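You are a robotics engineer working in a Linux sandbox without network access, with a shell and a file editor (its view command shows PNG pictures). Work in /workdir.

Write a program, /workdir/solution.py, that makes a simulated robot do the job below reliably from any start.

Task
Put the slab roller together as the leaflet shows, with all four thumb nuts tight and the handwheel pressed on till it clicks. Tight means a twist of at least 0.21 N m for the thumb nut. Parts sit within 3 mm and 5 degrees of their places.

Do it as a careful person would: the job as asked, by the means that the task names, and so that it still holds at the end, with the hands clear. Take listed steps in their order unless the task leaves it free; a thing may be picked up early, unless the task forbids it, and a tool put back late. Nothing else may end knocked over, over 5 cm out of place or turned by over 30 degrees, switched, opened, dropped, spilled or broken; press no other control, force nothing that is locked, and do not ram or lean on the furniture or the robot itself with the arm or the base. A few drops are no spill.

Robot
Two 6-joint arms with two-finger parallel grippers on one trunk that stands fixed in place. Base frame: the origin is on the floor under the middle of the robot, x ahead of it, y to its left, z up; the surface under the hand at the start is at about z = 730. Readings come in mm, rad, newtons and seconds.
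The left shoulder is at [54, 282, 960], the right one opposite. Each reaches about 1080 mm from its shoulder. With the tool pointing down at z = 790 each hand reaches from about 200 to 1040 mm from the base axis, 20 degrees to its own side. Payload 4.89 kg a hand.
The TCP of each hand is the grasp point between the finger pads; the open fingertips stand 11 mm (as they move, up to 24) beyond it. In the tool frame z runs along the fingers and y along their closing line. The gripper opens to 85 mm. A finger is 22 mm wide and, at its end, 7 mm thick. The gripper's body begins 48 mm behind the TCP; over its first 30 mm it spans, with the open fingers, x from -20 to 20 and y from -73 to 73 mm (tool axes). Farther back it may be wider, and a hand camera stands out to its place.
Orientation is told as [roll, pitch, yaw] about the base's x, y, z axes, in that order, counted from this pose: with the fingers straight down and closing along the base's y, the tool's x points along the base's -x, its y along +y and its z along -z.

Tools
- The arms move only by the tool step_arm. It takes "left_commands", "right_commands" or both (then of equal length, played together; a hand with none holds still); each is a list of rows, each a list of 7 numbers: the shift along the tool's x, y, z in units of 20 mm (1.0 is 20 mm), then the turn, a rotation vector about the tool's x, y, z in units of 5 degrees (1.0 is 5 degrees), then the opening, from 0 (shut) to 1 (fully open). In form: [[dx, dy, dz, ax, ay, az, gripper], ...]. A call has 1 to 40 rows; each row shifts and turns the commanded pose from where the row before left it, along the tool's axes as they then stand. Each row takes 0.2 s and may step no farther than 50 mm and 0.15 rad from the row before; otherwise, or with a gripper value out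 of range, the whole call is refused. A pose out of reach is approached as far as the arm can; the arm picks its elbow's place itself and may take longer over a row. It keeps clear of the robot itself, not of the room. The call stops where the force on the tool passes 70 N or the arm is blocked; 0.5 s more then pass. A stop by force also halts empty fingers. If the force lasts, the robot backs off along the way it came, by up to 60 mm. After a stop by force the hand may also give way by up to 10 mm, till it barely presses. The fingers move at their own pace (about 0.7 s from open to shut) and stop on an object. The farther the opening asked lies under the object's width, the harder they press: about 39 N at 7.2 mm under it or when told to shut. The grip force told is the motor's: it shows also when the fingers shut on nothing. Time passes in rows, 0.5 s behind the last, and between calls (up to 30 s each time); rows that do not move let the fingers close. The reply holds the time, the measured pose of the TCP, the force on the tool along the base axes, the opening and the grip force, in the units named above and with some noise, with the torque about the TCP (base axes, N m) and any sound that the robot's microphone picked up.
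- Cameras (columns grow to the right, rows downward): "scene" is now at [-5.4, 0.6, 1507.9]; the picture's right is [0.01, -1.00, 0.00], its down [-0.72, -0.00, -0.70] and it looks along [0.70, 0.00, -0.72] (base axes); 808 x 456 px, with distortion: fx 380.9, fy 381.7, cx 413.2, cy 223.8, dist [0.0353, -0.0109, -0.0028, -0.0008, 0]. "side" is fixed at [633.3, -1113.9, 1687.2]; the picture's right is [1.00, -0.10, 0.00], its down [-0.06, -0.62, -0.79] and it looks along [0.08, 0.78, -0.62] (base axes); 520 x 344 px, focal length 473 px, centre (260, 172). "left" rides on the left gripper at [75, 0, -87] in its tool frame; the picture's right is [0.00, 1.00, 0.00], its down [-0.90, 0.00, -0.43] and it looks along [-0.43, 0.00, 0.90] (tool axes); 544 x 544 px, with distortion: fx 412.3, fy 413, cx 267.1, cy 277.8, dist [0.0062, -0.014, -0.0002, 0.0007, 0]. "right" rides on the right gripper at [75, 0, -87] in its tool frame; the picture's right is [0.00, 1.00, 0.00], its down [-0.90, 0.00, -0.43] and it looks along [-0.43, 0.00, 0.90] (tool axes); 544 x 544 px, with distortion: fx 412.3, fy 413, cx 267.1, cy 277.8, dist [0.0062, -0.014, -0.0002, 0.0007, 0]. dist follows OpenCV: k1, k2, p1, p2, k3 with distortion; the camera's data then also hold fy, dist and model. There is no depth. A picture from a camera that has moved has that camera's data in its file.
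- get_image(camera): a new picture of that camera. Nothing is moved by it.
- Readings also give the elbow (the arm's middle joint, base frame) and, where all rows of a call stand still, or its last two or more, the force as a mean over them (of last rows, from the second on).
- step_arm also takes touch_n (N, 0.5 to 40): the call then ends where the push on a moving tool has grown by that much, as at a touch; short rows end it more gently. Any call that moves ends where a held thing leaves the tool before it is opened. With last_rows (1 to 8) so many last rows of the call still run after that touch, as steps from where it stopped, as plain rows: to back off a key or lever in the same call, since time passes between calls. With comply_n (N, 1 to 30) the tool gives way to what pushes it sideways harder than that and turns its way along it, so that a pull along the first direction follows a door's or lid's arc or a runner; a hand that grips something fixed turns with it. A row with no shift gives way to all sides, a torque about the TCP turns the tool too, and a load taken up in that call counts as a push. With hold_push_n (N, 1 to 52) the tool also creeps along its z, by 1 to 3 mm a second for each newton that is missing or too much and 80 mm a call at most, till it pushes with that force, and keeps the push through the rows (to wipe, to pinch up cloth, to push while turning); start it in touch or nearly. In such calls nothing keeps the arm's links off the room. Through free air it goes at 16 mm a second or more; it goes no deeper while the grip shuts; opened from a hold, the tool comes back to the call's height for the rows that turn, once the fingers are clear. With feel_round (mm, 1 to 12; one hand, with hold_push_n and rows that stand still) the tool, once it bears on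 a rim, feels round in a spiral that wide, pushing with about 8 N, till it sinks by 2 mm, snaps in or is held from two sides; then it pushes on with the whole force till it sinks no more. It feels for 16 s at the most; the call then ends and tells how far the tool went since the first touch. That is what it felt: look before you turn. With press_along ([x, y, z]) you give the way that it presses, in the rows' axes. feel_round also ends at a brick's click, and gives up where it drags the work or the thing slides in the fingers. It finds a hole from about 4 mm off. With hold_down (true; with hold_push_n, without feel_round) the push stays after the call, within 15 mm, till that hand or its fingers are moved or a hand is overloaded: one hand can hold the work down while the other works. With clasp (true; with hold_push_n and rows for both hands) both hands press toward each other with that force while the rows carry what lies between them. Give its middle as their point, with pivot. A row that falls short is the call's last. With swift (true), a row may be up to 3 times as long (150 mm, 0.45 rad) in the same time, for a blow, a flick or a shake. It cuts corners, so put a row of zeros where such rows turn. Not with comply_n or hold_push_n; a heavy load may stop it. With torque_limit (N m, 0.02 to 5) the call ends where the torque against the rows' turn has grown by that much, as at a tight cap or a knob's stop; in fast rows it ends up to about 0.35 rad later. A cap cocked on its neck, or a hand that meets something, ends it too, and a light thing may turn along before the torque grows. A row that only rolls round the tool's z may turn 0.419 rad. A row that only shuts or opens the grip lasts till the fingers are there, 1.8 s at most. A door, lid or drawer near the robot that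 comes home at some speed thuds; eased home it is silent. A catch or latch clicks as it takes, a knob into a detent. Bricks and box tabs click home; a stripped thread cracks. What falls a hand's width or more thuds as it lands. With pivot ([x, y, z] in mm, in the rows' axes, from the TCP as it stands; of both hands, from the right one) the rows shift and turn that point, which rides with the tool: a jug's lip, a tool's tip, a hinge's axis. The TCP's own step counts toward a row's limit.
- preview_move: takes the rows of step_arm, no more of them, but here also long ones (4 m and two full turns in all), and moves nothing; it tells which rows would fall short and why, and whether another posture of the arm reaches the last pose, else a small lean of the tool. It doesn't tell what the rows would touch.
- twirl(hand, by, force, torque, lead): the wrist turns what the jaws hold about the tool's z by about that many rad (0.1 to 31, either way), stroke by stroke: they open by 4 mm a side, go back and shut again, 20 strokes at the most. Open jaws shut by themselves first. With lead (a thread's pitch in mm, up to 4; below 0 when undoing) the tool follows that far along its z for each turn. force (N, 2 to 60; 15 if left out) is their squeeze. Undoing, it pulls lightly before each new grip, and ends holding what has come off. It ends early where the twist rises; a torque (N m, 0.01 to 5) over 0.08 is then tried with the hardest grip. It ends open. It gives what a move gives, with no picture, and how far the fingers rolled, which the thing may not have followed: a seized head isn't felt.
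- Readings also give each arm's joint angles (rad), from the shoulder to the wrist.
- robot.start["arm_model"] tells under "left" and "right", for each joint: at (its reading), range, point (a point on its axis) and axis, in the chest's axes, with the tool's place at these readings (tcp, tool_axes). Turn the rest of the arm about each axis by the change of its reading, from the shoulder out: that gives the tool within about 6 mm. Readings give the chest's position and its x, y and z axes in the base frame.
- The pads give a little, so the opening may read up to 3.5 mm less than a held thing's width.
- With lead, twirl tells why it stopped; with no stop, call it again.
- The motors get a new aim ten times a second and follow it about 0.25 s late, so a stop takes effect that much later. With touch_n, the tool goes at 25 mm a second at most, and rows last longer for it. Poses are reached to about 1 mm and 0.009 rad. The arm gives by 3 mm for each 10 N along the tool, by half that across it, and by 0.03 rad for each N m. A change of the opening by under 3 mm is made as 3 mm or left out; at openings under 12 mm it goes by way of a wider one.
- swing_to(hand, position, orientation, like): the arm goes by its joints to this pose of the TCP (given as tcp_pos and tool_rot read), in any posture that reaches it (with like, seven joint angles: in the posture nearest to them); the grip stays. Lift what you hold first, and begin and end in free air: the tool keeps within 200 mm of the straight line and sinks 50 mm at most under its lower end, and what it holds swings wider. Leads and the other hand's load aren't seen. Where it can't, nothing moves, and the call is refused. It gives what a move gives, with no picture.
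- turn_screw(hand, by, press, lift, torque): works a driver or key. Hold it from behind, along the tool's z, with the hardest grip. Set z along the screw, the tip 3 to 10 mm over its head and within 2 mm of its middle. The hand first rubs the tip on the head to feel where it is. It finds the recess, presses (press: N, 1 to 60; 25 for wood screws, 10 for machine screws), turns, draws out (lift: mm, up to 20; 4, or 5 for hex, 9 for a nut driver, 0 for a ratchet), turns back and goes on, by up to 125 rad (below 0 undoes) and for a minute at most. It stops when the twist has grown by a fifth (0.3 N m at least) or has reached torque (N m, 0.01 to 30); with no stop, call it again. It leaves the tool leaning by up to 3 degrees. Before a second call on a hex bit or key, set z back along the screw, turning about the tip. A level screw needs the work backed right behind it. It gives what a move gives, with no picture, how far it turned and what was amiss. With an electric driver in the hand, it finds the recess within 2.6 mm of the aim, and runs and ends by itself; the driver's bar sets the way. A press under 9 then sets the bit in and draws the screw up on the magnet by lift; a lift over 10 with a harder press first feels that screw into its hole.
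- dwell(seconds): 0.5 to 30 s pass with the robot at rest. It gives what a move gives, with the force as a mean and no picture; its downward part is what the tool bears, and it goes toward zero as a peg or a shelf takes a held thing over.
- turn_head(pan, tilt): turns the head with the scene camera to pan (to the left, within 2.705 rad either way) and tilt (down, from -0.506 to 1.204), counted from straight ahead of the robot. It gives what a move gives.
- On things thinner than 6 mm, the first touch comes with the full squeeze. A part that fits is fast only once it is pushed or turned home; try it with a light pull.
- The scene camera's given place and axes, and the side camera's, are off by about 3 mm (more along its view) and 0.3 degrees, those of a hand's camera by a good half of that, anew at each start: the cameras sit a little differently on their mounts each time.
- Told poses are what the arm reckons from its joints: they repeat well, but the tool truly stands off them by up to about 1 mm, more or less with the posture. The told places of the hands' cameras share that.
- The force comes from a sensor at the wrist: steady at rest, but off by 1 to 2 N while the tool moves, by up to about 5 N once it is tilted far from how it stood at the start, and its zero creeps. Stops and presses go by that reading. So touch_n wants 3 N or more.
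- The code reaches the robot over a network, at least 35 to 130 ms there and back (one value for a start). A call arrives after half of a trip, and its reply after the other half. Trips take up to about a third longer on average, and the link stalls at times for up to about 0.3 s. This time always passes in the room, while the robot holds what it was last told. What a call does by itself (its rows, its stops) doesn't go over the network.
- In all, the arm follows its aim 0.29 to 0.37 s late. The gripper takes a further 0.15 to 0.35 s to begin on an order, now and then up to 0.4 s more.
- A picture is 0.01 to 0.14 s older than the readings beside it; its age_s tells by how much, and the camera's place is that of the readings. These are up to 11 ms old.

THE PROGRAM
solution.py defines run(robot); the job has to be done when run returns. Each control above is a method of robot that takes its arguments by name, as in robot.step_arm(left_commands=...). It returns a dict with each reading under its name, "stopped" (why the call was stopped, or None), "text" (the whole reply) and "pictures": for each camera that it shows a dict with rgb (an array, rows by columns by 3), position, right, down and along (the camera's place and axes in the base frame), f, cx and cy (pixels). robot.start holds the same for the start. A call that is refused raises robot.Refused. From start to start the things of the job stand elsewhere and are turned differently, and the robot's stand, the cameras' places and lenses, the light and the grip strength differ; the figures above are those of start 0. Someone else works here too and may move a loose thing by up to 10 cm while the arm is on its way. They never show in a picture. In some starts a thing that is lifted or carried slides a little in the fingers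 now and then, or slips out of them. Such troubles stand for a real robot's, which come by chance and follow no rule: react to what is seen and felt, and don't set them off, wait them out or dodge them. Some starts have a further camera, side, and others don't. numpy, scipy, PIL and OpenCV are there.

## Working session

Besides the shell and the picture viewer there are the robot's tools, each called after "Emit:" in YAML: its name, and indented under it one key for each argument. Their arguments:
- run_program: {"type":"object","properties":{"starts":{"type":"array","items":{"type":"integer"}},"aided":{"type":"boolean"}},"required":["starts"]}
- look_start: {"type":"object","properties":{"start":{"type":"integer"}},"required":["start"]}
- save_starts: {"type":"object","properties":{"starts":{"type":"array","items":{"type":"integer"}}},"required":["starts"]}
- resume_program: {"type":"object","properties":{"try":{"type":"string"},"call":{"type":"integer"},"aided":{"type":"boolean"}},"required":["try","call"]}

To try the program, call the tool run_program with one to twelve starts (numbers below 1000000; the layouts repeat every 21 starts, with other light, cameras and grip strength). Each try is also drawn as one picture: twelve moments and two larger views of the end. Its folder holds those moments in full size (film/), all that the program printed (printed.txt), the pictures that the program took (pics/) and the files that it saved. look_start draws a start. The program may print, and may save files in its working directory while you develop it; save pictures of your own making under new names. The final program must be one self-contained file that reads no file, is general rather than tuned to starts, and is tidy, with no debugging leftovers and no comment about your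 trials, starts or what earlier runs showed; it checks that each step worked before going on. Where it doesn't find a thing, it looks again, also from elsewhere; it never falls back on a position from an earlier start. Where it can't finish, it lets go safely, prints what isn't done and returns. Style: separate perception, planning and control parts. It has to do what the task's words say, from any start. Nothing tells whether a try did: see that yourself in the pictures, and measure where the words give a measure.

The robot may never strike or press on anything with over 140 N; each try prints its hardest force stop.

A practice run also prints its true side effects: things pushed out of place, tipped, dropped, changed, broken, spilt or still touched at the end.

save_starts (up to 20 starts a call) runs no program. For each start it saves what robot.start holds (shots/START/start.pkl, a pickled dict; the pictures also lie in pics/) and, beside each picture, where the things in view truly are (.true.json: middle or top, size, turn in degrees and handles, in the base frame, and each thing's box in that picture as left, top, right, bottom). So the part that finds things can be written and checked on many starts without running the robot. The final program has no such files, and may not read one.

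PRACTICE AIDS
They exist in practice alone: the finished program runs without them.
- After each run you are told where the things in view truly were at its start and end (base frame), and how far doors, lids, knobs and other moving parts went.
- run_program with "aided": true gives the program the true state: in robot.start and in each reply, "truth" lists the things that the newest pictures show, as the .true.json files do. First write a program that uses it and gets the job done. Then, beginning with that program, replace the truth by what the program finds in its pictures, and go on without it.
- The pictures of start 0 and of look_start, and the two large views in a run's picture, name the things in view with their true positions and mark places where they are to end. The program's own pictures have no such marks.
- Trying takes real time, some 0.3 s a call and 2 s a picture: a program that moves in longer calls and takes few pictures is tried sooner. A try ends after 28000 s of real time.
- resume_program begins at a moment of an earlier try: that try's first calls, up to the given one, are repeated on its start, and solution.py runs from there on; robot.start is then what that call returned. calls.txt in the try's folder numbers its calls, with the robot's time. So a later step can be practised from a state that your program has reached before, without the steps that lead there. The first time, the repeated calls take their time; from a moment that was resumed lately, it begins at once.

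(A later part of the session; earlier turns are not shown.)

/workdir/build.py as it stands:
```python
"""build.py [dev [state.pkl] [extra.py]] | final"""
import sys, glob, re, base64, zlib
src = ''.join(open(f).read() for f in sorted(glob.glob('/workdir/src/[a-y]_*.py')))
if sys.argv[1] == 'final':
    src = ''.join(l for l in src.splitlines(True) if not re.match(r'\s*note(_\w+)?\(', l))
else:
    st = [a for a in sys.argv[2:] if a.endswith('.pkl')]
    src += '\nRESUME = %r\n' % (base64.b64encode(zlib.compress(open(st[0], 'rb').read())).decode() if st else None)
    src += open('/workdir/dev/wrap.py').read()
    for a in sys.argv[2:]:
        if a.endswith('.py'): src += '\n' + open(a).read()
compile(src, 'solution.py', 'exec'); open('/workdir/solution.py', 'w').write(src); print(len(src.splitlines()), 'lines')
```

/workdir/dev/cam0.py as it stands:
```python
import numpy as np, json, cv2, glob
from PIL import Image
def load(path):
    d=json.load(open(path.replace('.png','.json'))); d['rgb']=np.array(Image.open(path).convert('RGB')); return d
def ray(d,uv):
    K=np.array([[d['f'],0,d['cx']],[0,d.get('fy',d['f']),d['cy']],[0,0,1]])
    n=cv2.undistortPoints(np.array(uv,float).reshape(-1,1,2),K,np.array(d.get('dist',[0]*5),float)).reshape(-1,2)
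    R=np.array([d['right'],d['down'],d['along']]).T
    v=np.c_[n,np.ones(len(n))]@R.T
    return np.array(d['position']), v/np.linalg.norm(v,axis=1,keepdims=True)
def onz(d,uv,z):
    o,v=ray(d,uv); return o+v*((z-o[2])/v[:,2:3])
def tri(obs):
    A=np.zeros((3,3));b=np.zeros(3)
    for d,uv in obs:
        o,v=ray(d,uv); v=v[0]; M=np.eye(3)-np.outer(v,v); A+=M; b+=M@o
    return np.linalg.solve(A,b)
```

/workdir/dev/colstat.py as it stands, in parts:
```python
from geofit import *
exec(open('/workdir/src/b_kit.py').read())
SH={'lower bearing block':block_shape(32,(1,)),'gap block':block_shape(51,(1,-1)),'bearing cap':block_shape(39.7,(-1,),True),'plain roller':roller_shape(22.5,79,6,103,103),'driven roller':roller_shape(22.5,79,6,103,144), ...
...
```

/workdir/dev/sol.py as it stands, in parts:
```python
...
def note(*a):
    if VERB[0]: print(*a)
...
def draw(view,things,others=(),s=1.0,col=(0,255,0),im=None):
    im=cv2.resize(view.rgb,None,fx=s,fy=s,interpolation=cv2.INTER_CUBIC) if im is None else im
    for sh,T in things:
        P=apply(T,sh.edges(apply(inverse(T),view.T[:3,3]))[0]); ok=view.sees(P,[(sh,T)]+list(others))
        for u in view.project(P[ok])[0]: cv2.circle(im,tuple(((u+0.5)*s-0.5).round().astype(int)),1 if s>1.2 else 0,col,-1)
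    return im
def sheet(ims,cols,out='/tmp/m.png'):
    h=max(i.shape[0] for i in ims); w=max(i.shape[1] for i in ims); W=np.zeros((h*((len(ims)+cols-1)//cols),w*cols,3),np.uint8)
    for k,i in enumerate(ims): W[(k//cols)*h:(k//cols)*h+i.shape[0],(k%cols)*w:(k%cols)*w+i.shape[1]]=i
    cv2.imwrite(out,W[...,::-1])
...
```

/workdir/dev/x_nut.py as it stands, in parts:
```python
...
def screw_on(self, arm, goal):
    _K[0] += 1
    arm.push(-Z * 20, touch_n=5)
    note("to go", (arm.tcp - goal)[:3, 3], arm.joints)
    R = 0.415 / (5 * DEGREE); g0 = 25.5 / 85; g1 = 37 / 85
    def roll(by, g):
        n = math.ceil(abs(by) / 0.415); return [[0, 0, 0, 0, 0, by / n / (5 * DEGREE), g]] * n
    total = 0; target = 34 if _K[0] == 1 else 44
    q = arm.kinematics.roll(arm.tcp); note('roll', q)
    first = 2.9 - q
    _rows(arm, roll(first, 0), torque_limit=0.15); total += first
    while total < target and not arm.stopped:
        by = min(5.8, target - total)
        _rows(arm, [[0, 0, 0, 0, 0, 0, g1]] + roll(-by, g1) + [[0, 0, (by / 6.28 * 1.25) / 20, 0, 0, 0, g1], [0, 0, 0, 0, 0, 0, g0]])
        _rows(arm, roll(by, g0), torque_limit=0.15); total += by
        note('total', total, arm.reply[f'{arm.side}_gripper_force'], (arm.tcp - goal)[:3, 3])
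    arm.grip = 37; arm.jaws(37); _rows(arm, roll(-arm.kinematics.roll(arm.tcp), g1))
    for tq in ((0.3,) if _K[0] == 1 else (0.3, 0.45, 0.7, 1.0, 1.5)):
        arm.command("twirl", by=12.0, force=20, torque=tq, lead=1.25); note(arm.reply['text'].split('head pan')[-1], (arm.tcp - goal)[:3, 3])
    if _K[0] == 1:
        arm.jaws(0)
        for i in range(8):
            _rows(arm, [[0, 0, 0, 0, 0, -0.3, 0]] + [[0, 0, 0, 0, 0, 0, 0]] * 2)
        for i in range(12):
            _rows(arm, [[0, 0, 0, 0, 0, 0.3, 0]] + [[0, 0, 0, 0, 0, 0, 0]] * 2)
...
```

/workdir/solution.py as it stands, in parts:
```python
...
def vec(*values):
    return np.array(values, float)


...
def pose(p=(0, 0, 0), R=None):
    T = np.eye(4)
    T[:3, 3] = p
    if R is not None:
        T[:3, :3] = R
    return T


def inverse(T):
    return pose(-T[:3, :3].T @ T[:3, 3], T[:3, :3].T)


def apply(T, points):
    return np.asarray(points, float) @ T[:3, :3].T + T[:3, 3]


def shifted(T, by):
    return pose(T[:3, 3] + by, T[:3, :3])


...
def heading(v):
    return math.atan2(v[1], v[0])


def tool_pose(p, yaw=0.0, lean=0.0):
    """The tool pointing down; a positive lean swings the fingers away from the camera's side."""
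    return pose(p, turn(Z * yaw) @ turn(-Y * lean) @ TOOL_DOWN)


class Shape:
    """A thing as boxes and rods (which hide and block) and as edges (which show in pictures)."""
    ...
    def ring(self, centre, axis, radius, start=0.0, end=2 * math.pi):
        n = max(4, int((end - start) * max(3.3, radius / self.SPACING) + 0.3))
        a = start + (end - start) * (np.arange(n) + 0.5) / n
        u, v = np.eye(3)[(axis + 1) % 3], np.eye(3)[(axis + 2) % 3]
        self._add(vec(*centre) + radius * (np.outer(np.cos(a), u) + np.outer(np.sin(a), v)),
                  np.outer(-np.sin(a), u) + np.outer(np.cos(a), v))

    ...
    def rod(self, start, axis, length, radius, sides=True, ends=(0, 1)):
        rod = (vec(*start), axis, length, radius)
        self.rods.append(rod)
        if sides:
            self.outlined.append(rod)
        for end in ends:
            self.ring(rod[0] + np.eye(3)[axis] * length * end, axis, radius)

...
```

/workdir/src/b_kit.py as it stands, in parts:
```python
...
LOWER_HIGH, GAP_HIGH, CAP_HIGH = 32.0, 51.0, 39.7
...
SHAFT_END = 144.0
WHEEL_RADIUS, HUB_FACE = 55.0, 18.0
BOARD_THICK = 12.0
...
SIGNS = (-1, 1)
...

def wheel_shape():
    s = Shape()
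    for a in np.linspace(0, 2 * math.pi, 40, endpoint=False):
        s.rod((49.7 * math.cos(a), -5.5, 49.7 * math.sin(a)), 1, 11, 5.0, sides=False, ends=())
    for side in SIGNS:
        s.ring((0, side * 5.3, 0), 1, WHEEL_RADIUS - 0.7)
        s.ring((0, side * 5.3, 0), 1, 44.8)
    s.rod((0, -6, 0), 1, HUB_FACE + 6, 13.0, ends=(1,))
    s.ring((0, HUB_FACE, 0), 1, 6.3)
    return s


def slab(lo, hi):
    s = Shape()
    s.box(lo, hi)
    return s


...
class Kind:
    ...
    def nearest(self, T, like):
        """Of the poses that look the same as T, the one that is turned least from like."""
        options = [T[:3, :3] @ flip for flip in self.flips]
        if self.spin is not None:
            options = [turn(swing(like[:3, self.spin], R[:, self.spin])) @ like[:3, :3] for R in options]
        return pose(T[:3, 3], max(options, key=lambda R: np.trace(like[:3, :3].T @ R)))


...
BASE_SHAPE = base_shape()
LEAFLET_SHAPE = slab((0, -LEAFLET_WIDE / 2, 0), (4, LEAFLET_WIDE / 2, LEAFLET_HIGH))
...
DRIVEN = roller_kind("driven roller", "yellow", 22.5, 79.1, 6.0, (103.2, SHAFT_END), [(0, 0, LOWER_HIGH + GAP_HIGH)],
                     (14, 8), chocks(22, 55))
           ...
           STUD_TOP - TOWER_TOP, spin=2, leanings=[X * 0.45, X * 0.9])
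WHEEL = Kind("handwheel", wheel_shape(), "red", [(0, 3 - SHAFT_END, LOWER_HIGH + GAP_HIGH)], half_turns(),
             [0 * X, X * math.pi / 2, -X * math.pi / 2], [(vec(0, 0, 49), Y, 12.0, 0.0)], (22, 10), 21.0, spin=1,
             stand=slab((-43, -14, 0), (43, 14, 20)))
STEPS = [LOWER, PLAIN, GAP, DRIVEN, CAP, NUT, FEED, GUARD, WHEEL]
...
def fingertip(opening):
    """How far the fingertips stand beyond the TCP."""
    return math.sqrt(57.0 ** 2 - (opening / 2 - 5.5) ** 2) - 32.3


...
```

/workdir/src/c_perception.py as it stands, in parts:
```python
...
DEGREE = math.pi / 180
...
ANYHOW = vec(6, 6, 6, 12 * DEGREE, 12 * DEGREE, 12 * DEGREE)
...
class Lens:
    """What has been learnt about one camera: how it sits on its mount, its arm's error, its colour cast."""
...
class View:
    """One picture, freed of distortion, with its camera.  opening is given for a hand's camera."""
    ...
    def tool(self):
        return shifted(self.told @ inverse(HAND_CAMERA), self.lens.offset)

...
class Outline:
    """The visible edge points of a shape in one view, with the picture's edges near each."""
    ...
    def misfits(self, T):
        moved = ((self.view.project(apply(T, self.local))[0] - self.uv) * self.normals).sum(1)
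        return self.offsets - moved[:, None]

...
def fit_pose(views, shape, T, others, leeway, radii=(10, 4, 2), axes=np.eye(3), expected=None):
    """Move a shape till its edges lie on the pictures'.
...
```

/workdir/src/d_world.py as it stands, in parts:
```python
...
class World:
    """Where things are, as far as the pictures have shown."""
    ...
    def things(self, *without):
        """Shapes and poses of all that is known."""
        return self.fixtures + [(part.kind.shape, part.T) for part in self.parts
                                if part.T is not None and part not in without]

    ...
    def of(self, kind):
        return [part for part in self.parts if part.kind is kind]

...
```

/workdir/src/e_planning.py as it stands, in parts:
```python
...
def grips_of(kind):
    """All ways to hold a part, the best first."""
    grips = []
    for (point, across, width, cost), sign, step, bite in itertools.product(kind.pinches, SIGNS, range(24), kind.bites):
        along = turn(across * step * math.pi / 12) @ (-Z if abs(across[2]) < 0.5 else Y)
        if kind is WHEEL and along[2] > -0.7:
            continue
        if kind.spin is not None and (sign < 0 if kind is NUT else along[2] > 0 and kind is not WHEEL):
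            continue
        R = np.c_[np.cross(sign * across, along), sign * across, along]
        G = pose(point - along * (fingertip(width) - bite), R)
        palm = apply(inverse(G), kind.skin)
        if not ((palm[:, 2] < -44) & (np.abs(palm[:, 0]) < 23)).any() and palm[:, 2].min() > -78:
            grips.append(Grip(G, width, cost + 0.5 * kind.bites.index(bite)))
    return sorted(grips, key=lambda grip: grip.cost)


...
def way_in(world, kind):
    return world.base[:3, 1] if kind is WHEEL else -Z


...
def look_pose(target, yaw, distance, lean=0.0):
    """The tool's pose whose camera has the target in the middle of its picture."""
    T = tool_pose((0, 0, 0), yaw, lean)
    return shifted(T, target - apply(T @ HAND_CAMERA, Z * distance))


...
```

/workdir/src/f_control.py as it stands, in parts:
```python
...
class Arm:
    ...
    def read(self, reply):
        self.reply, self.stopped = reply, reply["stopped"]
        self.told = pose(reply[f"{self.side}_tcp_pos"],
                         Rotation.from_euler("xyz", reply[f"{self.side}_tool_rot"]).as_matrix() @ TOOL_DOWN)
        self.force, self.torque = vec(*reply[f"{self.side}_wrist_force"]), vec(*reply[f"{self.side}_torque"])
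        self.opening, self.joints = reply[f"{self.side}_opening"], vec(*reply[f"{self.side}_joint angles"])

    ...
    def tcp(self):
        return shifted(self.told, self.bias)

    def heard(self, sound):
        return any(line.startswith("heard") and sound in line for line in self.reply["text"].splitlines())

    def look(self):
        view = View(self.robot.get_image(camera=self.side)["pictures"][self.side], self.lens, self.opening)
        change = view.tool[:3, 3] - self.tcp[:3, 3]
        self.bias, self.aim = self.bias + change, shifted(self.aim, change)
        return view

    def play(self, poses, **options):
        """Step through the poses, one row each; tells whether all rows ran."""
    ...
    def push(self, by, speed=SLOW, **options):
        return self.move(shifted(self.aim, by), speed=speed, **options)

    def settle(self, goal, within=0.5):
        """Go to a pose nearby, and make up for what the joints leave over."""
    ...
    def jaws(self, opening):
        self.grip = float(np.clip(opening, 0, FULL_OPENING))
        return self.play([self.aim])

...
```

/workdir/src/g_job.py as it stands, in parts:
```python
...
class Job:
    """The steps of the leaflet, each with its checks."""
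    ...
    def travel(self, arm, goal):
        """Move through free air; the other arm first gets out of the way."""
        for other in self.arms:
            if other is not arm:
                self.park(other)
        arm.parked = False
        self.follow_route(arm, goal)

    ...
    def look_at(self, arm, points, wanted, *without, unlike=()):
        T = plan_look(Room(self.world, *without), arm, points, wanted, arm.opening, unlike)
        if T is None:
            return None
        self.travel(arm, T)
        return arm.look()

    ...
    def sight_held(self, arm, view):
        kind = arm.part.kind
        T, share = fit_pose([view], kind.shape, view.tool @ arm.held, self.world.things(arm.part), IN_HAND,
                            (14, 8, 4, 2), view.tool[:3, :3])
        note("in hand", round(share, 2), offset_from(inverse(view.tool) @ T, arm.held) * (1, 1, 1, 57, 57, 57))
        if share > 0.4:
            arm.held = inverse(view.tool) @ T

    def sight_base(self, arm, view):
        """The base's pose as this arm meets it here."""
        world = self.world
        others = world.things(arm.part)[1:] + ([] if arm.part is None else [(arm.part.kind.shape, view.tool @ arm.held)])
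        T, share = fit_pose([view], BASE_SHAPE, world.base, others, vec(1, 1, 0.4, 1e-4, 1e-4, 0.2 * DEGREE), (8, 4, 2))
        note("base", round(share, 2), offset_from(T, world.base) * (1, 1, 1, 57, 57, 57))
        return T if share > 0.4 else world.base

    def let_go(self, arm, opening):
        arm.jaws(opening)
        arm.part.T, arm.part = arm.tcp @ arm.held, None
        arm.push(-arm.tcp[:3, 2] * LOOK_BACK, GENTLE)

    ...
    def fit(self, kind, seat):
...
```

View /tmp/m.png

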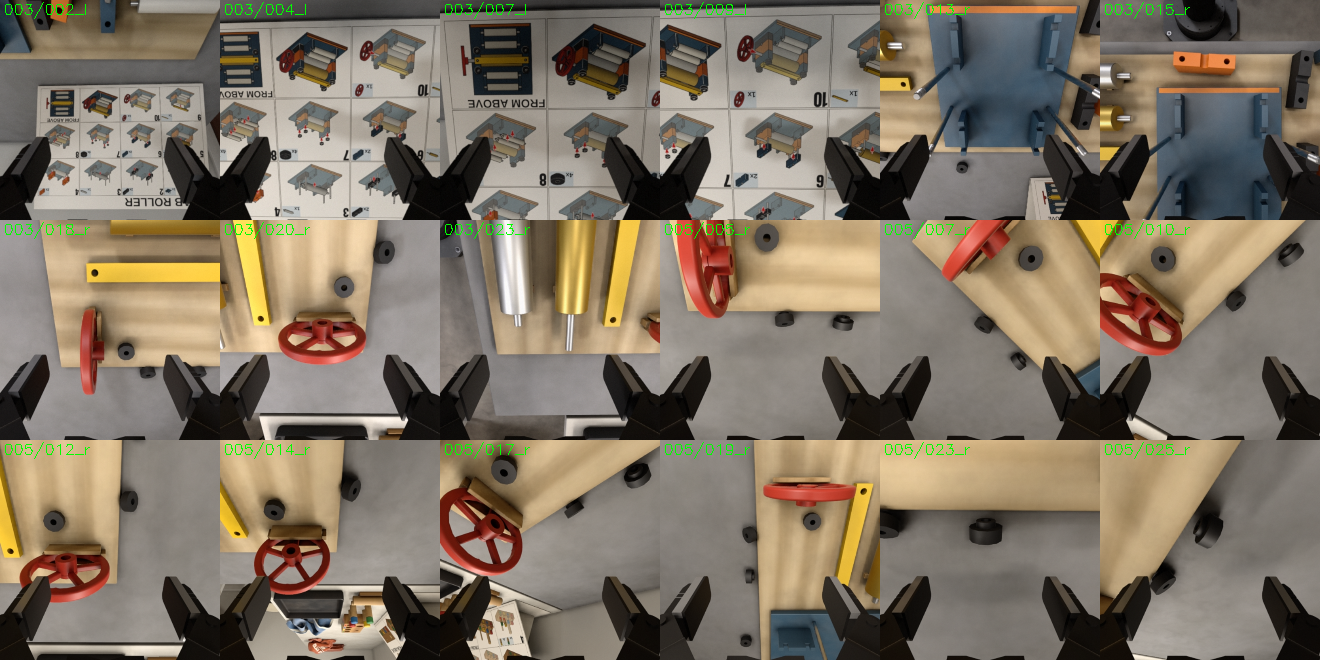

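```bash
cd /workdir; python - <<'EOF'
import cv2,numpy as np
a=cv2.imread('/workdir/runs/003_start1/pics/007_left.png')[20:270,30:280]
b=cv2.imread('/workdir/runs/003_start1/pics/009_left.png')[20:270,150:400]
c=cv2.imread('/workdir/runs/005_start14/pics/017_right.png')[80:360,0:280]
f=lambda i,r:cv2.resize(cv2.rotate(i,cv2.ROTATE_180) if r else i,(700,700),interpolation=cv2.INTER_CUBIC)
cv2.imwrite('/tmp/m.png',np.hstack([f(a,1),f(b,1),f(c,0)]))
EOF
```

```text
(no output)
```

View /tmp/m.png

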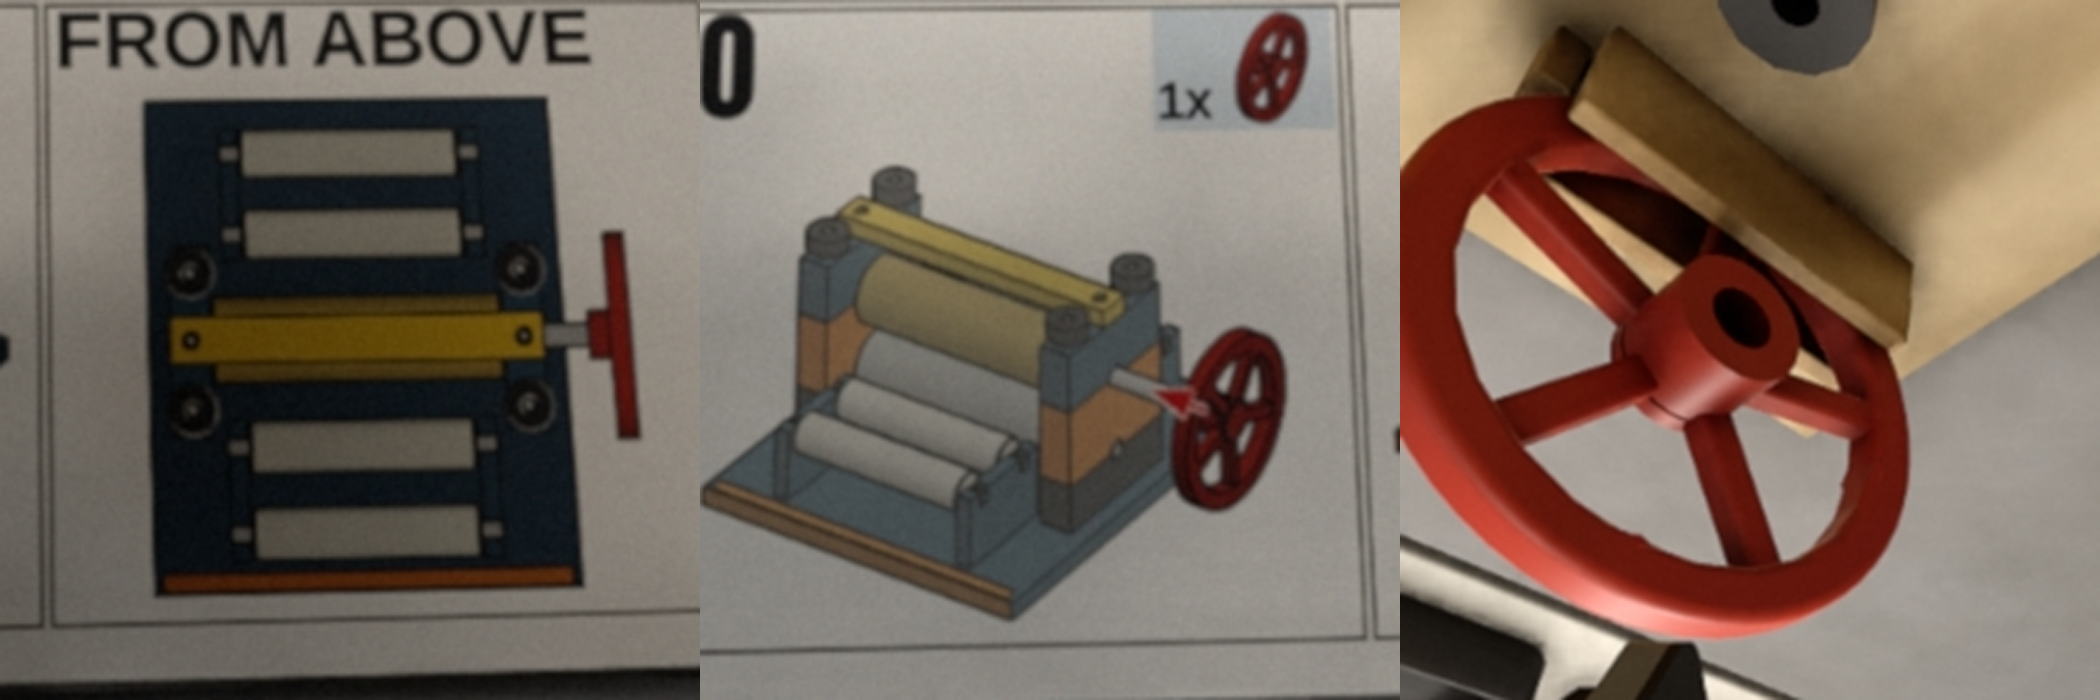

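```bash
cd /workdir; cat >> dev/sol.py <<'EOF'
_SHAPES = {'base': BASE_SHAPE, 'leaflet': LEAFLET_SHAPE, **{k.name: k.stand for k in STEPS if k.stand is not None}}
def world_from(s):
    w = World(s['base'], s['board'], None); w.fixtures = [(_SHAPES[k], T) for k, T in s['fixtures']]
    for p, d in zip(w.parts, s['parts']): vars(p).update(d)
    return w
def recall(run, n):
    """The view, world and record of look number n of a run."""
    d = pickle.load(open(f'/workdir/runs/{run}/look{n:04d}.pkl', 'rb')); lens = Lens(); vars(lens).update(d['state']['arms'][d['side'] == 'right']['lens'])
    fs = [f for f in glob.glob(f'/workdir/runs/{run}/pics/*_{d["side"]}.json') if np.abs(np.array(json.load(open(f))['position']) - d['told'][:3, 3]).max() < 0.06]
    return View(load(sorted(fs)[0].replace('.json', '.png')), lens, d['opening']), world_from(d['state']), d
EOF
cd dev; cat > t_wheel.py <<'EOF'
from sol import *
ims=[]
for run,n in (('009_start1',218),('009_start1',237),('009_start1',244),('010_start1',166),('008_start1',361),('008_start1',373)):
    v,W,d=recall(run,n); wh=W.of(WHEEL)[0]; dr=W.of(DRIVEN)[0]
    B,_=fit_pose([v],BASE_SHAPE,W.base,W.things(wh)[1:],vec(1,1,.4,1e-4,1e-4,.003),(8,4,2))
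    T0=v.tool@d['held'] if d['part'] is not None else W.base@WHEEL.seats[0]@pose((0,-3,0))
    T,s=fit_pose([v],WHEEL.shape,T0,W.things(wh),ANYHOW/2,(14,8,4,2))
    D,s2=fit_pose([v],DRIVEN.shape,dr.T,W.things(wh,dr)+[(WHEEL.shape,T)],ANYHOW/4,(8,4,2))
    print(run,n,round(s,2),(inverse(B)@T)[:3,3],(inverse(B)@T)[:3,1],'driven',round(s2,2),(inverse(B)@D)[:3,3])
    ims.append(draw(v,[(WHEEL.shape,T),(DRIVEN.shape,D)],W.things(wh,dr),s=1.5)[50:650,250:816])
sheet(ims,3)
EOF
python t_wheel.py
```

```text
009_start1 218 0.76 [  -0.3  -174.24   89.41] [ 0.    1.   -0.04] driven 0.91 [ 0.33  1.22 82.81]
009_start1 237 0.76 [   0.27 -142.95   83.35] [-0.03  1.   -0.04] driven 0.84 [ 0.35  0.35 82.3 ]
009_start1 244 0.5 [   0.6  -143.47   80.59] [0.02 1.   0.01] driven 0.96 [ 0.4  -0.02 81.46]
010_start1 166 0.77 [   1.58 -175.16   87.11] [ 0.01  1.   -0.02] driven 0.82 [-0.4   1.32 82.82]
008_start1 361 0.78 [  -0.95 -174.44   88.69] [ 0.02  1.   -0.02] driven 0.82 [-0.12  1.37 82.66]
008_start1 373 0.45 [   1.77 -149.28   78.57] [ 0.07  0.99 -0.1 ] driven 0.94 [ 0.19 -0.54 82.24]
```

View /tmp/m.png

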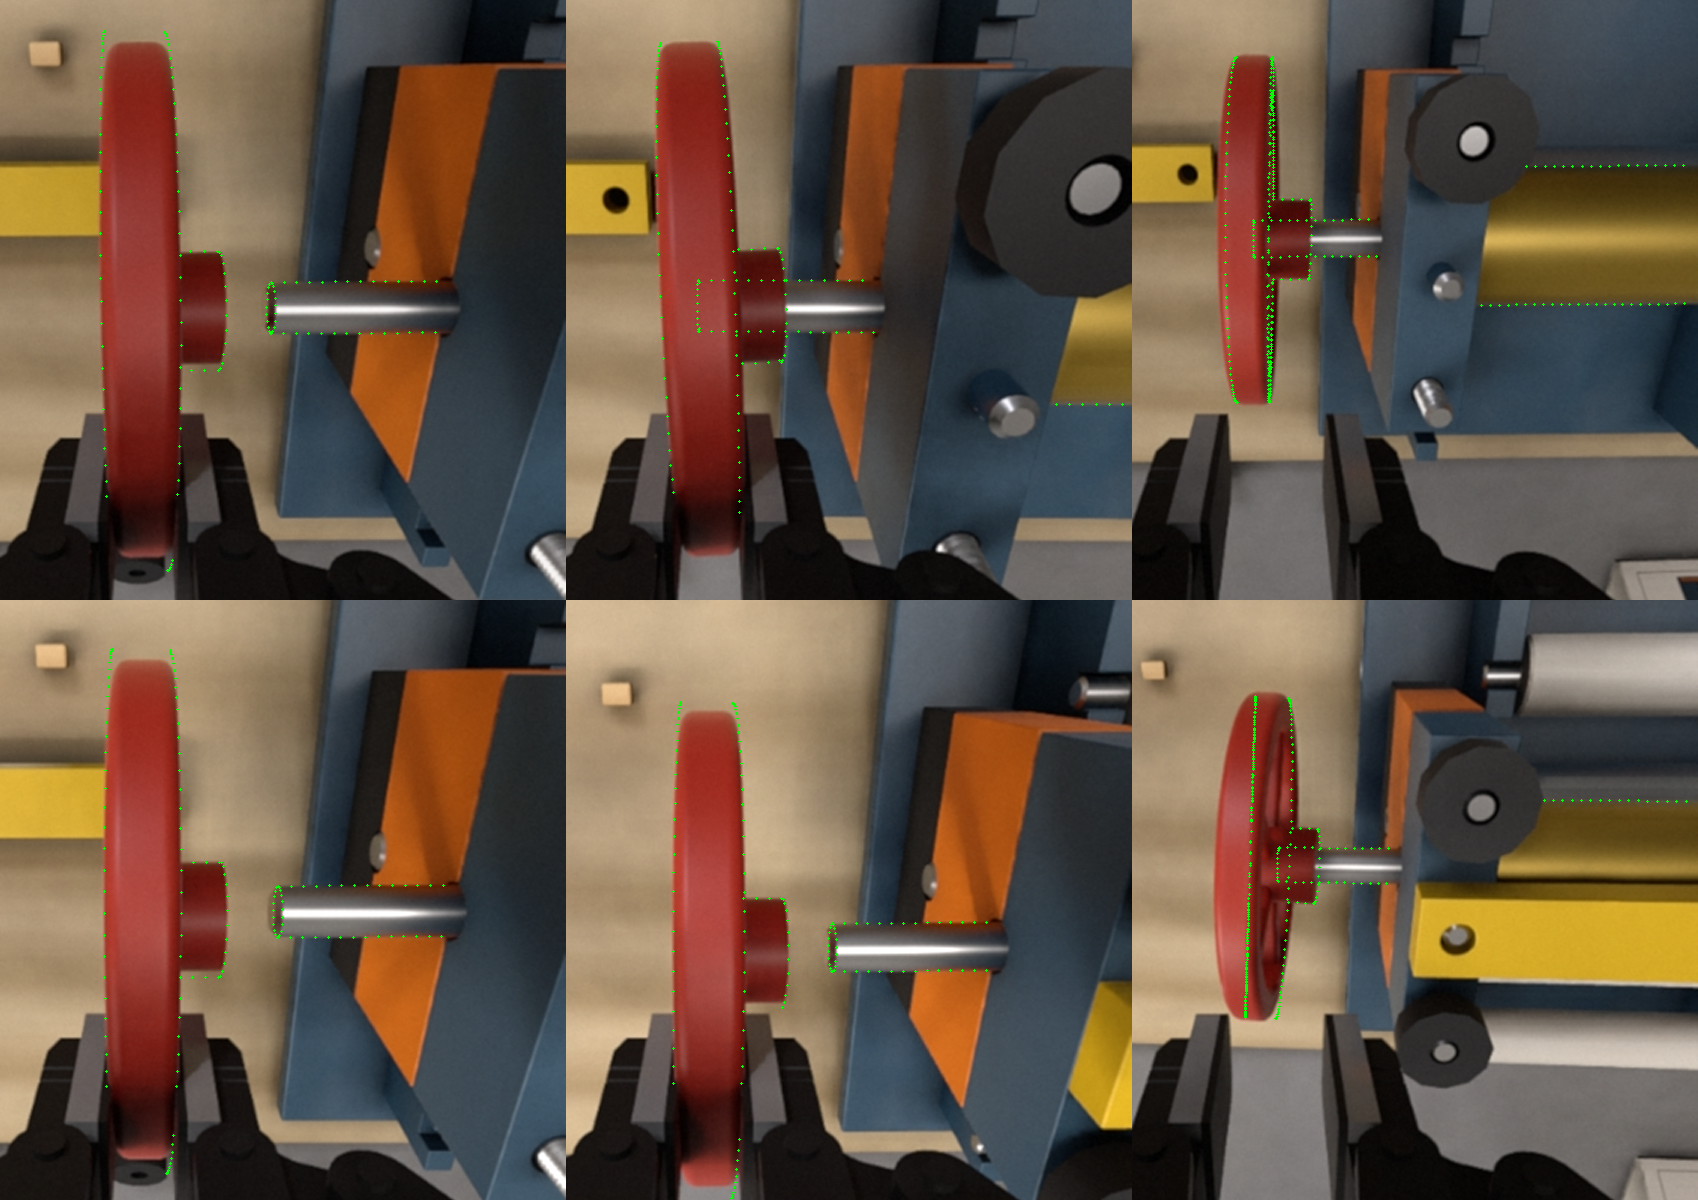

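```bash
cd /workdir; python - <<'EOF'
s=open('src/b_kit.py').read()
old=s[s.index("def wheel_shape"):s.index("def slab")]
new='''def wheel_shape():
    s = Shape()
    for a in np.linspace(0, 2 * math.pi, 40, endpoint=False):
        s.rod((49.7 * math.cos(a), -5.5, 49.7 * math.sin(a)), 1, 11, 4.8, sides=False, ends=())
    for side in SIGNS:
        s.ring((0, side * 5.7, 0), 1, WHEEL_RADIUS - 1.2)
        s.ring((0, side * 5.5, 0), 1, 44.8)
    s.outlined += [(vec(0, y, 0), 1, 2.0, WHEEL_RADIUS) for y in np.linspace(-4, 2, 9)]
    s.outlined += [(vec(0, y, 0), 1, 2.0, 13.0) for y in np.linspace(7, 14, 6)]
    s.rod((0, -6, 0), 1, HUB_FACE + 6, 13.0, sides=False, ends=(1,))
    s.ring((0, HUB_FACE, 0), 1, 6.3)
    return s


'''
s=s.replace(old,new)
s=s.replace("[(0, 3 - SHAFT_END, LOWER_HIGH + GAP_HIGH)]","[(0, -SHAFT_END - 1, LOWER_HIGH + GAP_HIGH)]").replace("(22, 10), 21.0, spin=1","(30, 18), 17.0, spin=1")
open('src/b_kit.py','w').write(s)
s=open('src/e_planning.py').read()
s=s.replace("if kind is WHEEL and along[2] > -0.7:","if kind is WHEEL and along[2] > -0.99:")
open('src/e_planning.py','w').write(s)
EOF
cd dev; cat > t_wheel2.py <<'EOF'
from sol import *
import itertools
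def shape(R,hub,hf,th,rr):
    s = Shape()
    for a in np.linspace(0, 2 * math.pi, 40, endpoint=False):
        s.rod((49.7 * math.cos(a), -5.5, 49.7 * math.sin(a)), 1, 11, 4.6, sides=False, ends=())
    for side in SIGNS:
        s.ring((0, side * th, 0), 1, R - rr)
        s.ring((0, side * 5.5, 0), 1, 44.8)
    s.outlined += [(vec(0, y, 0), 1, 2.0, R) for y in np.linspace(-4, 2, 9)]
    s.outlined += [(vec(0, y, 0), 1, 2.0, hub) for y in np.linspace(7, 14, 6)]
    s.rod((0, -6, 0), 1, hf + 6, hub, sides=False, ends=(1,))
    s.ring((0, hf, 0), 1, 6.3)
    return s
cases=[]
for run,n in (('009_start1',211),('009_start1',218),('009_start1',237),('009_start1',244),('010_start1',157),('010_start1',166),('008_start1',354),('008_start1',361),('008_start1',373)):
    v,W,d=recall(run,n); wh=W.of(WHEEL)[0]
    T0=v.tool@d['held'] if d['part'] is not None else wh.T if n in(211,157,354) else W.base@WHEEL.seats[0]
    cases.append((v,W,wh,T0))
for P in [(55,13,18,5.7,1.2),(55,13,18,6,2),(55,13,18,6,1),(55,13.3,18,6,2),(55,12.7,18,6,2),(54.5,13,18,6,2),(55.5,13,18,6,2),(55,13,17.5,6,2),(55,13,18.5,6,2)]:
    sh=shape(*P); o=[]
    for v,W,wh,T0 in cases:
        T,s=fit_pose([v],sh,T0,W.things(wh),ANYHOW/2,(14,8,4,2)); o.append((s,(inverse(W.base)@T)[2,3]))
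    o=np.array(o); print(P,o[:,0].mean().round(3),o[:,0],o[:,1].round(1))
ims=[]
for v,W,wh,T0 in cases[:6]:
    T,s=fit_pose([v],WHEEL.shape,T0,W.things(wh),ANYHOW/2,(14,8,4,2)); ims.append(draw(v,[(WHEEL.shape,T)],W.things(wh),s=2)[100:850,400:700]); print((inverse(W.base)@T0)[:3,3],(inverse(W.base)@T)[:3,3])
sheet(ims,6)
EOF
python t_wheel2.py
```

```text
Traceback (most recent call last):
  File "/workdir/dev/t_wheel2.py", line 17, in <module>
    v,W,d=recall(run,n); wh=W.of(WHEEL)[0]
          ~~~~~~^^^^^^^
  File "/workdir/dev/sol.py", line 45, in recall
    d = pickle.load(open(f'/workdir/runs/{run}/look{n:04d}.pkl', 'rb')); lens = Lens(); vars(lens).update(d['state']['arms'][d['side'] == 'right']['lens'])
                    ~~~~^^^^^^^^^^^^^^^^^^^^^^^^^^^^^^^^^^^^^^^^^^^^^^
FileNotFoundError: [Errno 2] No such file or directory: '/workdir/runs/010_start1/look0157.pkl'
```

View /tmp/m.png

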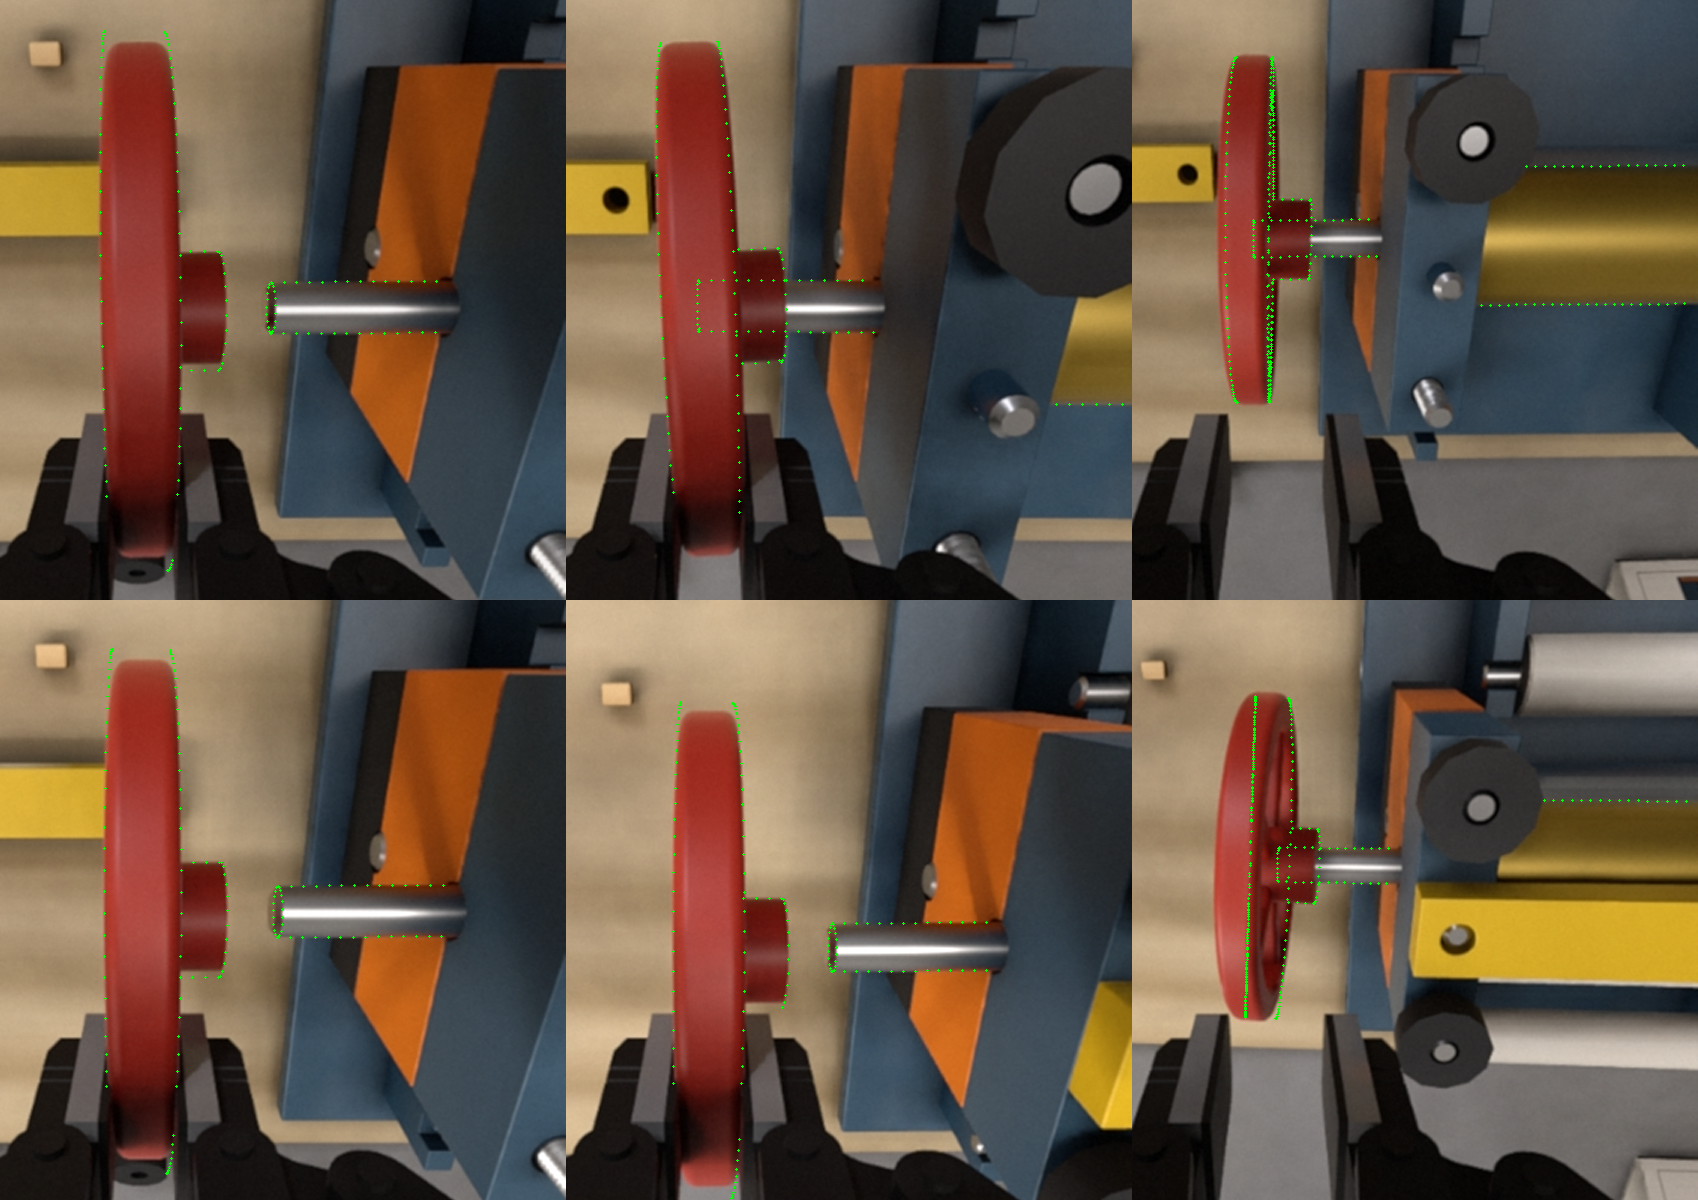

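```bash
cd /workdir/dev; ls ../runs/010_start1/look*; sed -i "s/('010_start1',157),//" t_wheel2.py; python t_wheel2.py
```

```text
../runs/010_start1/look0158.pkl
../runs/010_start1/look0166.pkl
../runs/010_start1/look0185.pkl
../runs/010_start1/look0195.pkl
../runs/010_start1/look0197.pkl
../runs/010_start1/look0199.pkl
(55, 13, 18, 5.7, 1.2) 0.727 [0.85 0.73 0.73 0.6  0.69 0.84 0.98 0.41] [42.3 85.1 85.2 83.6 82.2 43.7 84.2 84.9]
(55, 13, 18, 6, 2) 0.769 [0.87 0.81 0.78 0.55 1.   0.77 0.75 0.62] [40.  81.5 81.6 83.  78.8 40.2 81.4 85. ]
(55, 13, 18, 6, 1) 0.719 [0.74 0.84 0.79 0.6  0.76 0.7  0.73 0.59] [38.2 80.3 81.1 82.5 77.6 39.4 80.  83.2]
(55, 13.3, 18, 6, 2) 0.737 [0.8  0.73 0.77 0.52 0.88 0.72 0.84 0.64] [40.  80.8 81.7 83.1 78.8 40.2 81.5 84.9]
(55, 12.7, 18, 6, 2) 0.733 [0.86 0.73 0.78 0.62 0.82 0.73 0.68 0.65] [40.  81.2 81.8 84.9 78.5 40.3 80.6 84.4]
(54.5, 13, 18, 6, 2) 0.743 [0.76 0.84 0.78 0.59 0.8  0.8  0.75 0.61] [39.2 82.  81.6 84.7 79.4 41.5 81.5 85.2]
(55.5, 13, 18, 6, 2) 0.82 [0.84 0.97 0.97 0.51 0.96 0.76 0.96 0.59] [38.4 80.7 81.2 83.2 77.9 38.5 80.6 84.5]
(55, 13, 17.5, 6, 2) 0.701 [0.7  0.75 0.75 0.47 0.89 0.71 0.92 0.42] [40.1 81.2 81.7 89.6 79.1 40.3 81.6 86.7]
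(55, 13, 18.5, 6, 2) 0.748 [0.81 0.81 0.8  0.54 0.86 0.79 0.77 0.6 ] [40.  81.1 81.3 81.5 78.5 40.2 81.6 82.3]
[  86.66 -365.99   40.97] [  86.53 -366.12   41.97]
[   0.69 -172.41   83.31] [   0.08 -173.61   85.05]
[   0.42 -141.77   84.21] [  -0.07 -143.47   85.25]
[   0. -145.   83.] [   0.14 -143.69   83.61]
[   0.45 -173.83   83.84] [   2.52 -174.3    82.18]
[  86.23 -366.18   41.04] [  86.21 -366.12   43.76]
```

```bash
cd /workdir/dev; cat > t_wheel3.py <<'EOF'
exec(open('t_wheel2.py').read().split('for P in')[0])
v,W,d=recall('010_start1',158); wh=W.of(WHEEL)[0]; cases.append((v,W,wh,wh.T))
cases=[c for i,c in enumerate(cases) if i not in (2,7)]
def cost(P):
    sh=shape(*P); tot=0
    for v,W,wh,T0 in cases:
        T,s=fit_pose([v],sh,T0,W.things(wh),vec(2,2,0.05,.03,.001,.03),(8,4,2))
        o=Outline(v,sh,T,W.things(wh),3); m=np.abs(np.where(o.clear,o.misfits(T),9)).min(1)
        tot+=np.exp(-0.5*(m/0.6)**2).mean()
    return tot/len(cases)
P=np.array([55,13,18,5.8,1.5]); best=cost(P)
for st in (0.4,0.2,0.1):
    for _ in range(2):
        for i in range(5):
            for sg in (1,-1):
                Q=P.copy(); Q[i]+=sg*st; c=cost(Q)
                if c>best: P,best=Q,c
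    print(P,best)
sh=shape(*P); ims=[]
for v,W,wh,T0 in cases:
    T,s=fit_pose([v],sh,T0,W.things(wh),ANYHOW/2,(14,8,4,2)); print(round(s,2),(inverse(W.base)@T0)[:3,3],(inverse(W.base)@T)[:3,3]); ims.append(draw(v,[(sh,T)],W.things(wh),s=2)[100:850,400:700])
sheet(ims[:5],5)
EOF
python t_wheel3.py
```

```text
[54.6 13.  18.   5.8  1.1] 0.7039704622357933
[54.6 12.8 18.   5.8  0.9] 0.710314513374053
[54.6 12.8 18.1  5.8  1. ] 0.7142171967088328
0.88 [  86.66 -365.99   40.97] [  86.59 -366.18   41.67]
0.91 [   0.69 -172.41   83.31] [   0.91 -173.42   82.95]
0.61 [   0. -145.   83.] [   0.37 -143.69   82.85]
0.92 [   0.45 -173.83   83.84] [   2.99 -174.05   80.17]
0.82 [  86.23 -366.18   41.04] [  86.76 -366.07   41.95]
0.93 [   0.74 -173.12   83.01] [   0.98 -173.78   82.94]
0.9 [  86.66 -365.99   40.97] [  86.57 -366.02   41.8 ]
```

View /tmp/m.png

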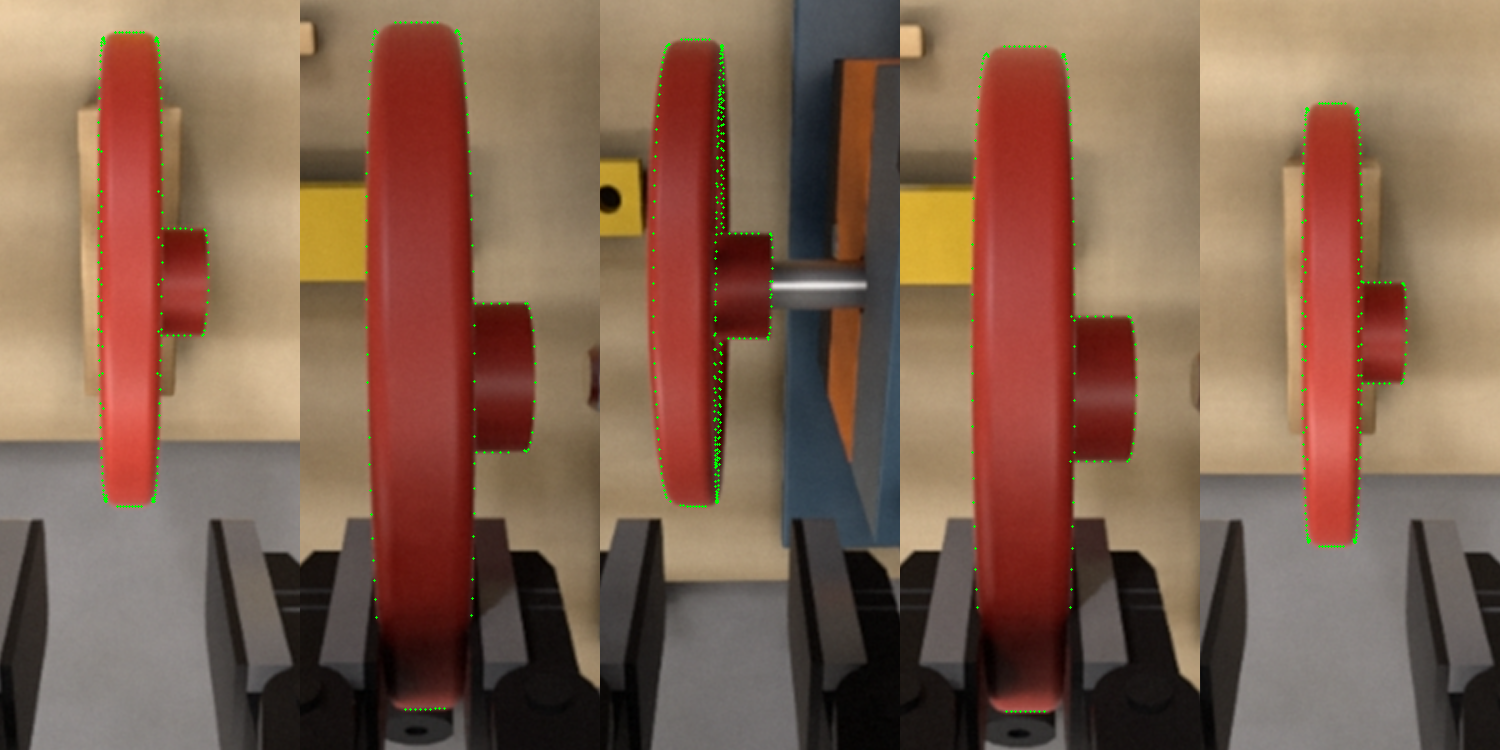

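```bash
cd /workdir; python - <<'EOF'
s=open('src/b_kit.py').read()
s=s.replace("WHEEL_RADIUS, HUB_FACE = 55.0, 18.0","WHEEL_RADIUS, HUB_RADIUS, HUB_FACE = 54.6, 12.8, 18.1")
s=s.replace("s.ring((0, side * 5.7, 0), 1, WHEEL_RADIUS - 1.2)","s.ring((0, side * 5.8, 0), 1, WHEEL_RADIUS - 1)")
s=s.replace("1, 11, 4.8, sides","1, 11, 4.6, sides").replace("1, 2.0, 13.0) for","1, 2.0, HUB_RADIUS) for").replace("HUB_FACE + 6, 13.0,","HUB_FACE + 6, HUB_RADIUS,")
open('src/b_kit.py','w').write(s)
EOF
cat > dev/x_wheel.py <<'EOF'
def mount(self, plan):
    arm, part, kind, world = plan.arm, plan.part, plan.part.kind, self.world
    way, short = way_in(world, kind), plan.put.short
    self.travel(arm, shifted(plan.put.tool, -way * (kind.entry + 12 - short)))
    view = arm.look(); self.sight_held(arm, view)
    seat = self.sight_base(arm, view) @ plan.seat
    goal = kind.nearest(seat, arm.tcp @ arm.held) @ inverse(arm.held)
    arm.settle(shifted(goal, -way * (kind.entry + 3)))
    def tg(): return (goal - arm.tcp)[:3, 3] @ way
    def say(): note((arm.tcp - goal)[:3, 3], arm.reply['text'].split('head pan')[-1].replace('\n', '|')[23:], [k for k in arm.reply if not k.startswith(('left', 'right', 'chest', 'head', 't', 'pic', 'stop'))])
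    for i in range(3):
        arm.push(way * (tg() + 2), touch_n=8); say()
        if tg() < 8: break
    if tg() > 8: arm.play([arm.aim] * 2, hold_push_n=8, feel_round=4, press_along=(way @ arm.tcp[:3, :3]).tolist()); say()
    if tg() > 8: return
    n = 0
    for i in range(14):
        arm.push(way * 1.5); say(); n += 1.5
        if arm.heard('click') or -arm.force @ way > 28: break
    self.sight_base(arm, arm.look())
    arm.push(-way * n); say()
    for i in range(4):
        arm.push(-way * 1.5); say()
        if arm.force @ way > 5: break
    arm.push(way * 1.5 * (i + 1)); say()
    self.let_go(arm, plan.put.opening); self.sight_base(arm, arm.look())
    part.T, part.seat = seat, plan.seat
    arm.jaws(0)
    T = tool_pose((0, 0, 0), heading(way) + math.pi, -30 * DEGREE)
    hub = apply(seat, vec(0, -6, 0)); tip = apply(T, vec(-11, 0, fingertip(0))); tip2 = apply(T, vec(11, 0, fingertip(0)))
    tip = max((tip, tip2), key=lambda p: p @ way); note(T[:3, 2], tip)
    T = shifted(T, hub - tip)
    self.travel(arm, shifted(T, -way * 25)); arm.look()
    arm.push(way * 30, touch_n=5); goal = T; say()
    for i in range(14):
        arm.push(way * 1.5); say()
        if arm.heard('click') or -arm.force @ way > 28: break
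    arm.push(-way * 30); arm.grip = 85
Job.mount = mount
def assemble(self):
    self.fit(WHEEL, WHEEL.seats[0])
    arm = self.arms[1]; arm.grip = 85; tg = apply(self.world.base, vec(0, -125, 100))
    for yaw, lean in ((0, 0), (90, 20)):
        self.look_at(arm, tg[None], look_pose(tg, yaw * DEGREE, 220, lean * DEGREE))
Job.assemble = assemble
EOF
python build.py dev runs/008_start1/state0155.pkl dev/x_wheel.py; cd dev; python -c "
from sol import *
print(tool_pose((0,0,0),math.pi*1.5,-30*DEGREE)[:3,2], tool_pose((0,0,0),math.pi*.5,30*DEGREE)[:3,2])"
```

```text
1857 lines
[ 0.    0.5  -0.87] [ 0.    0.5  -0.87]
```

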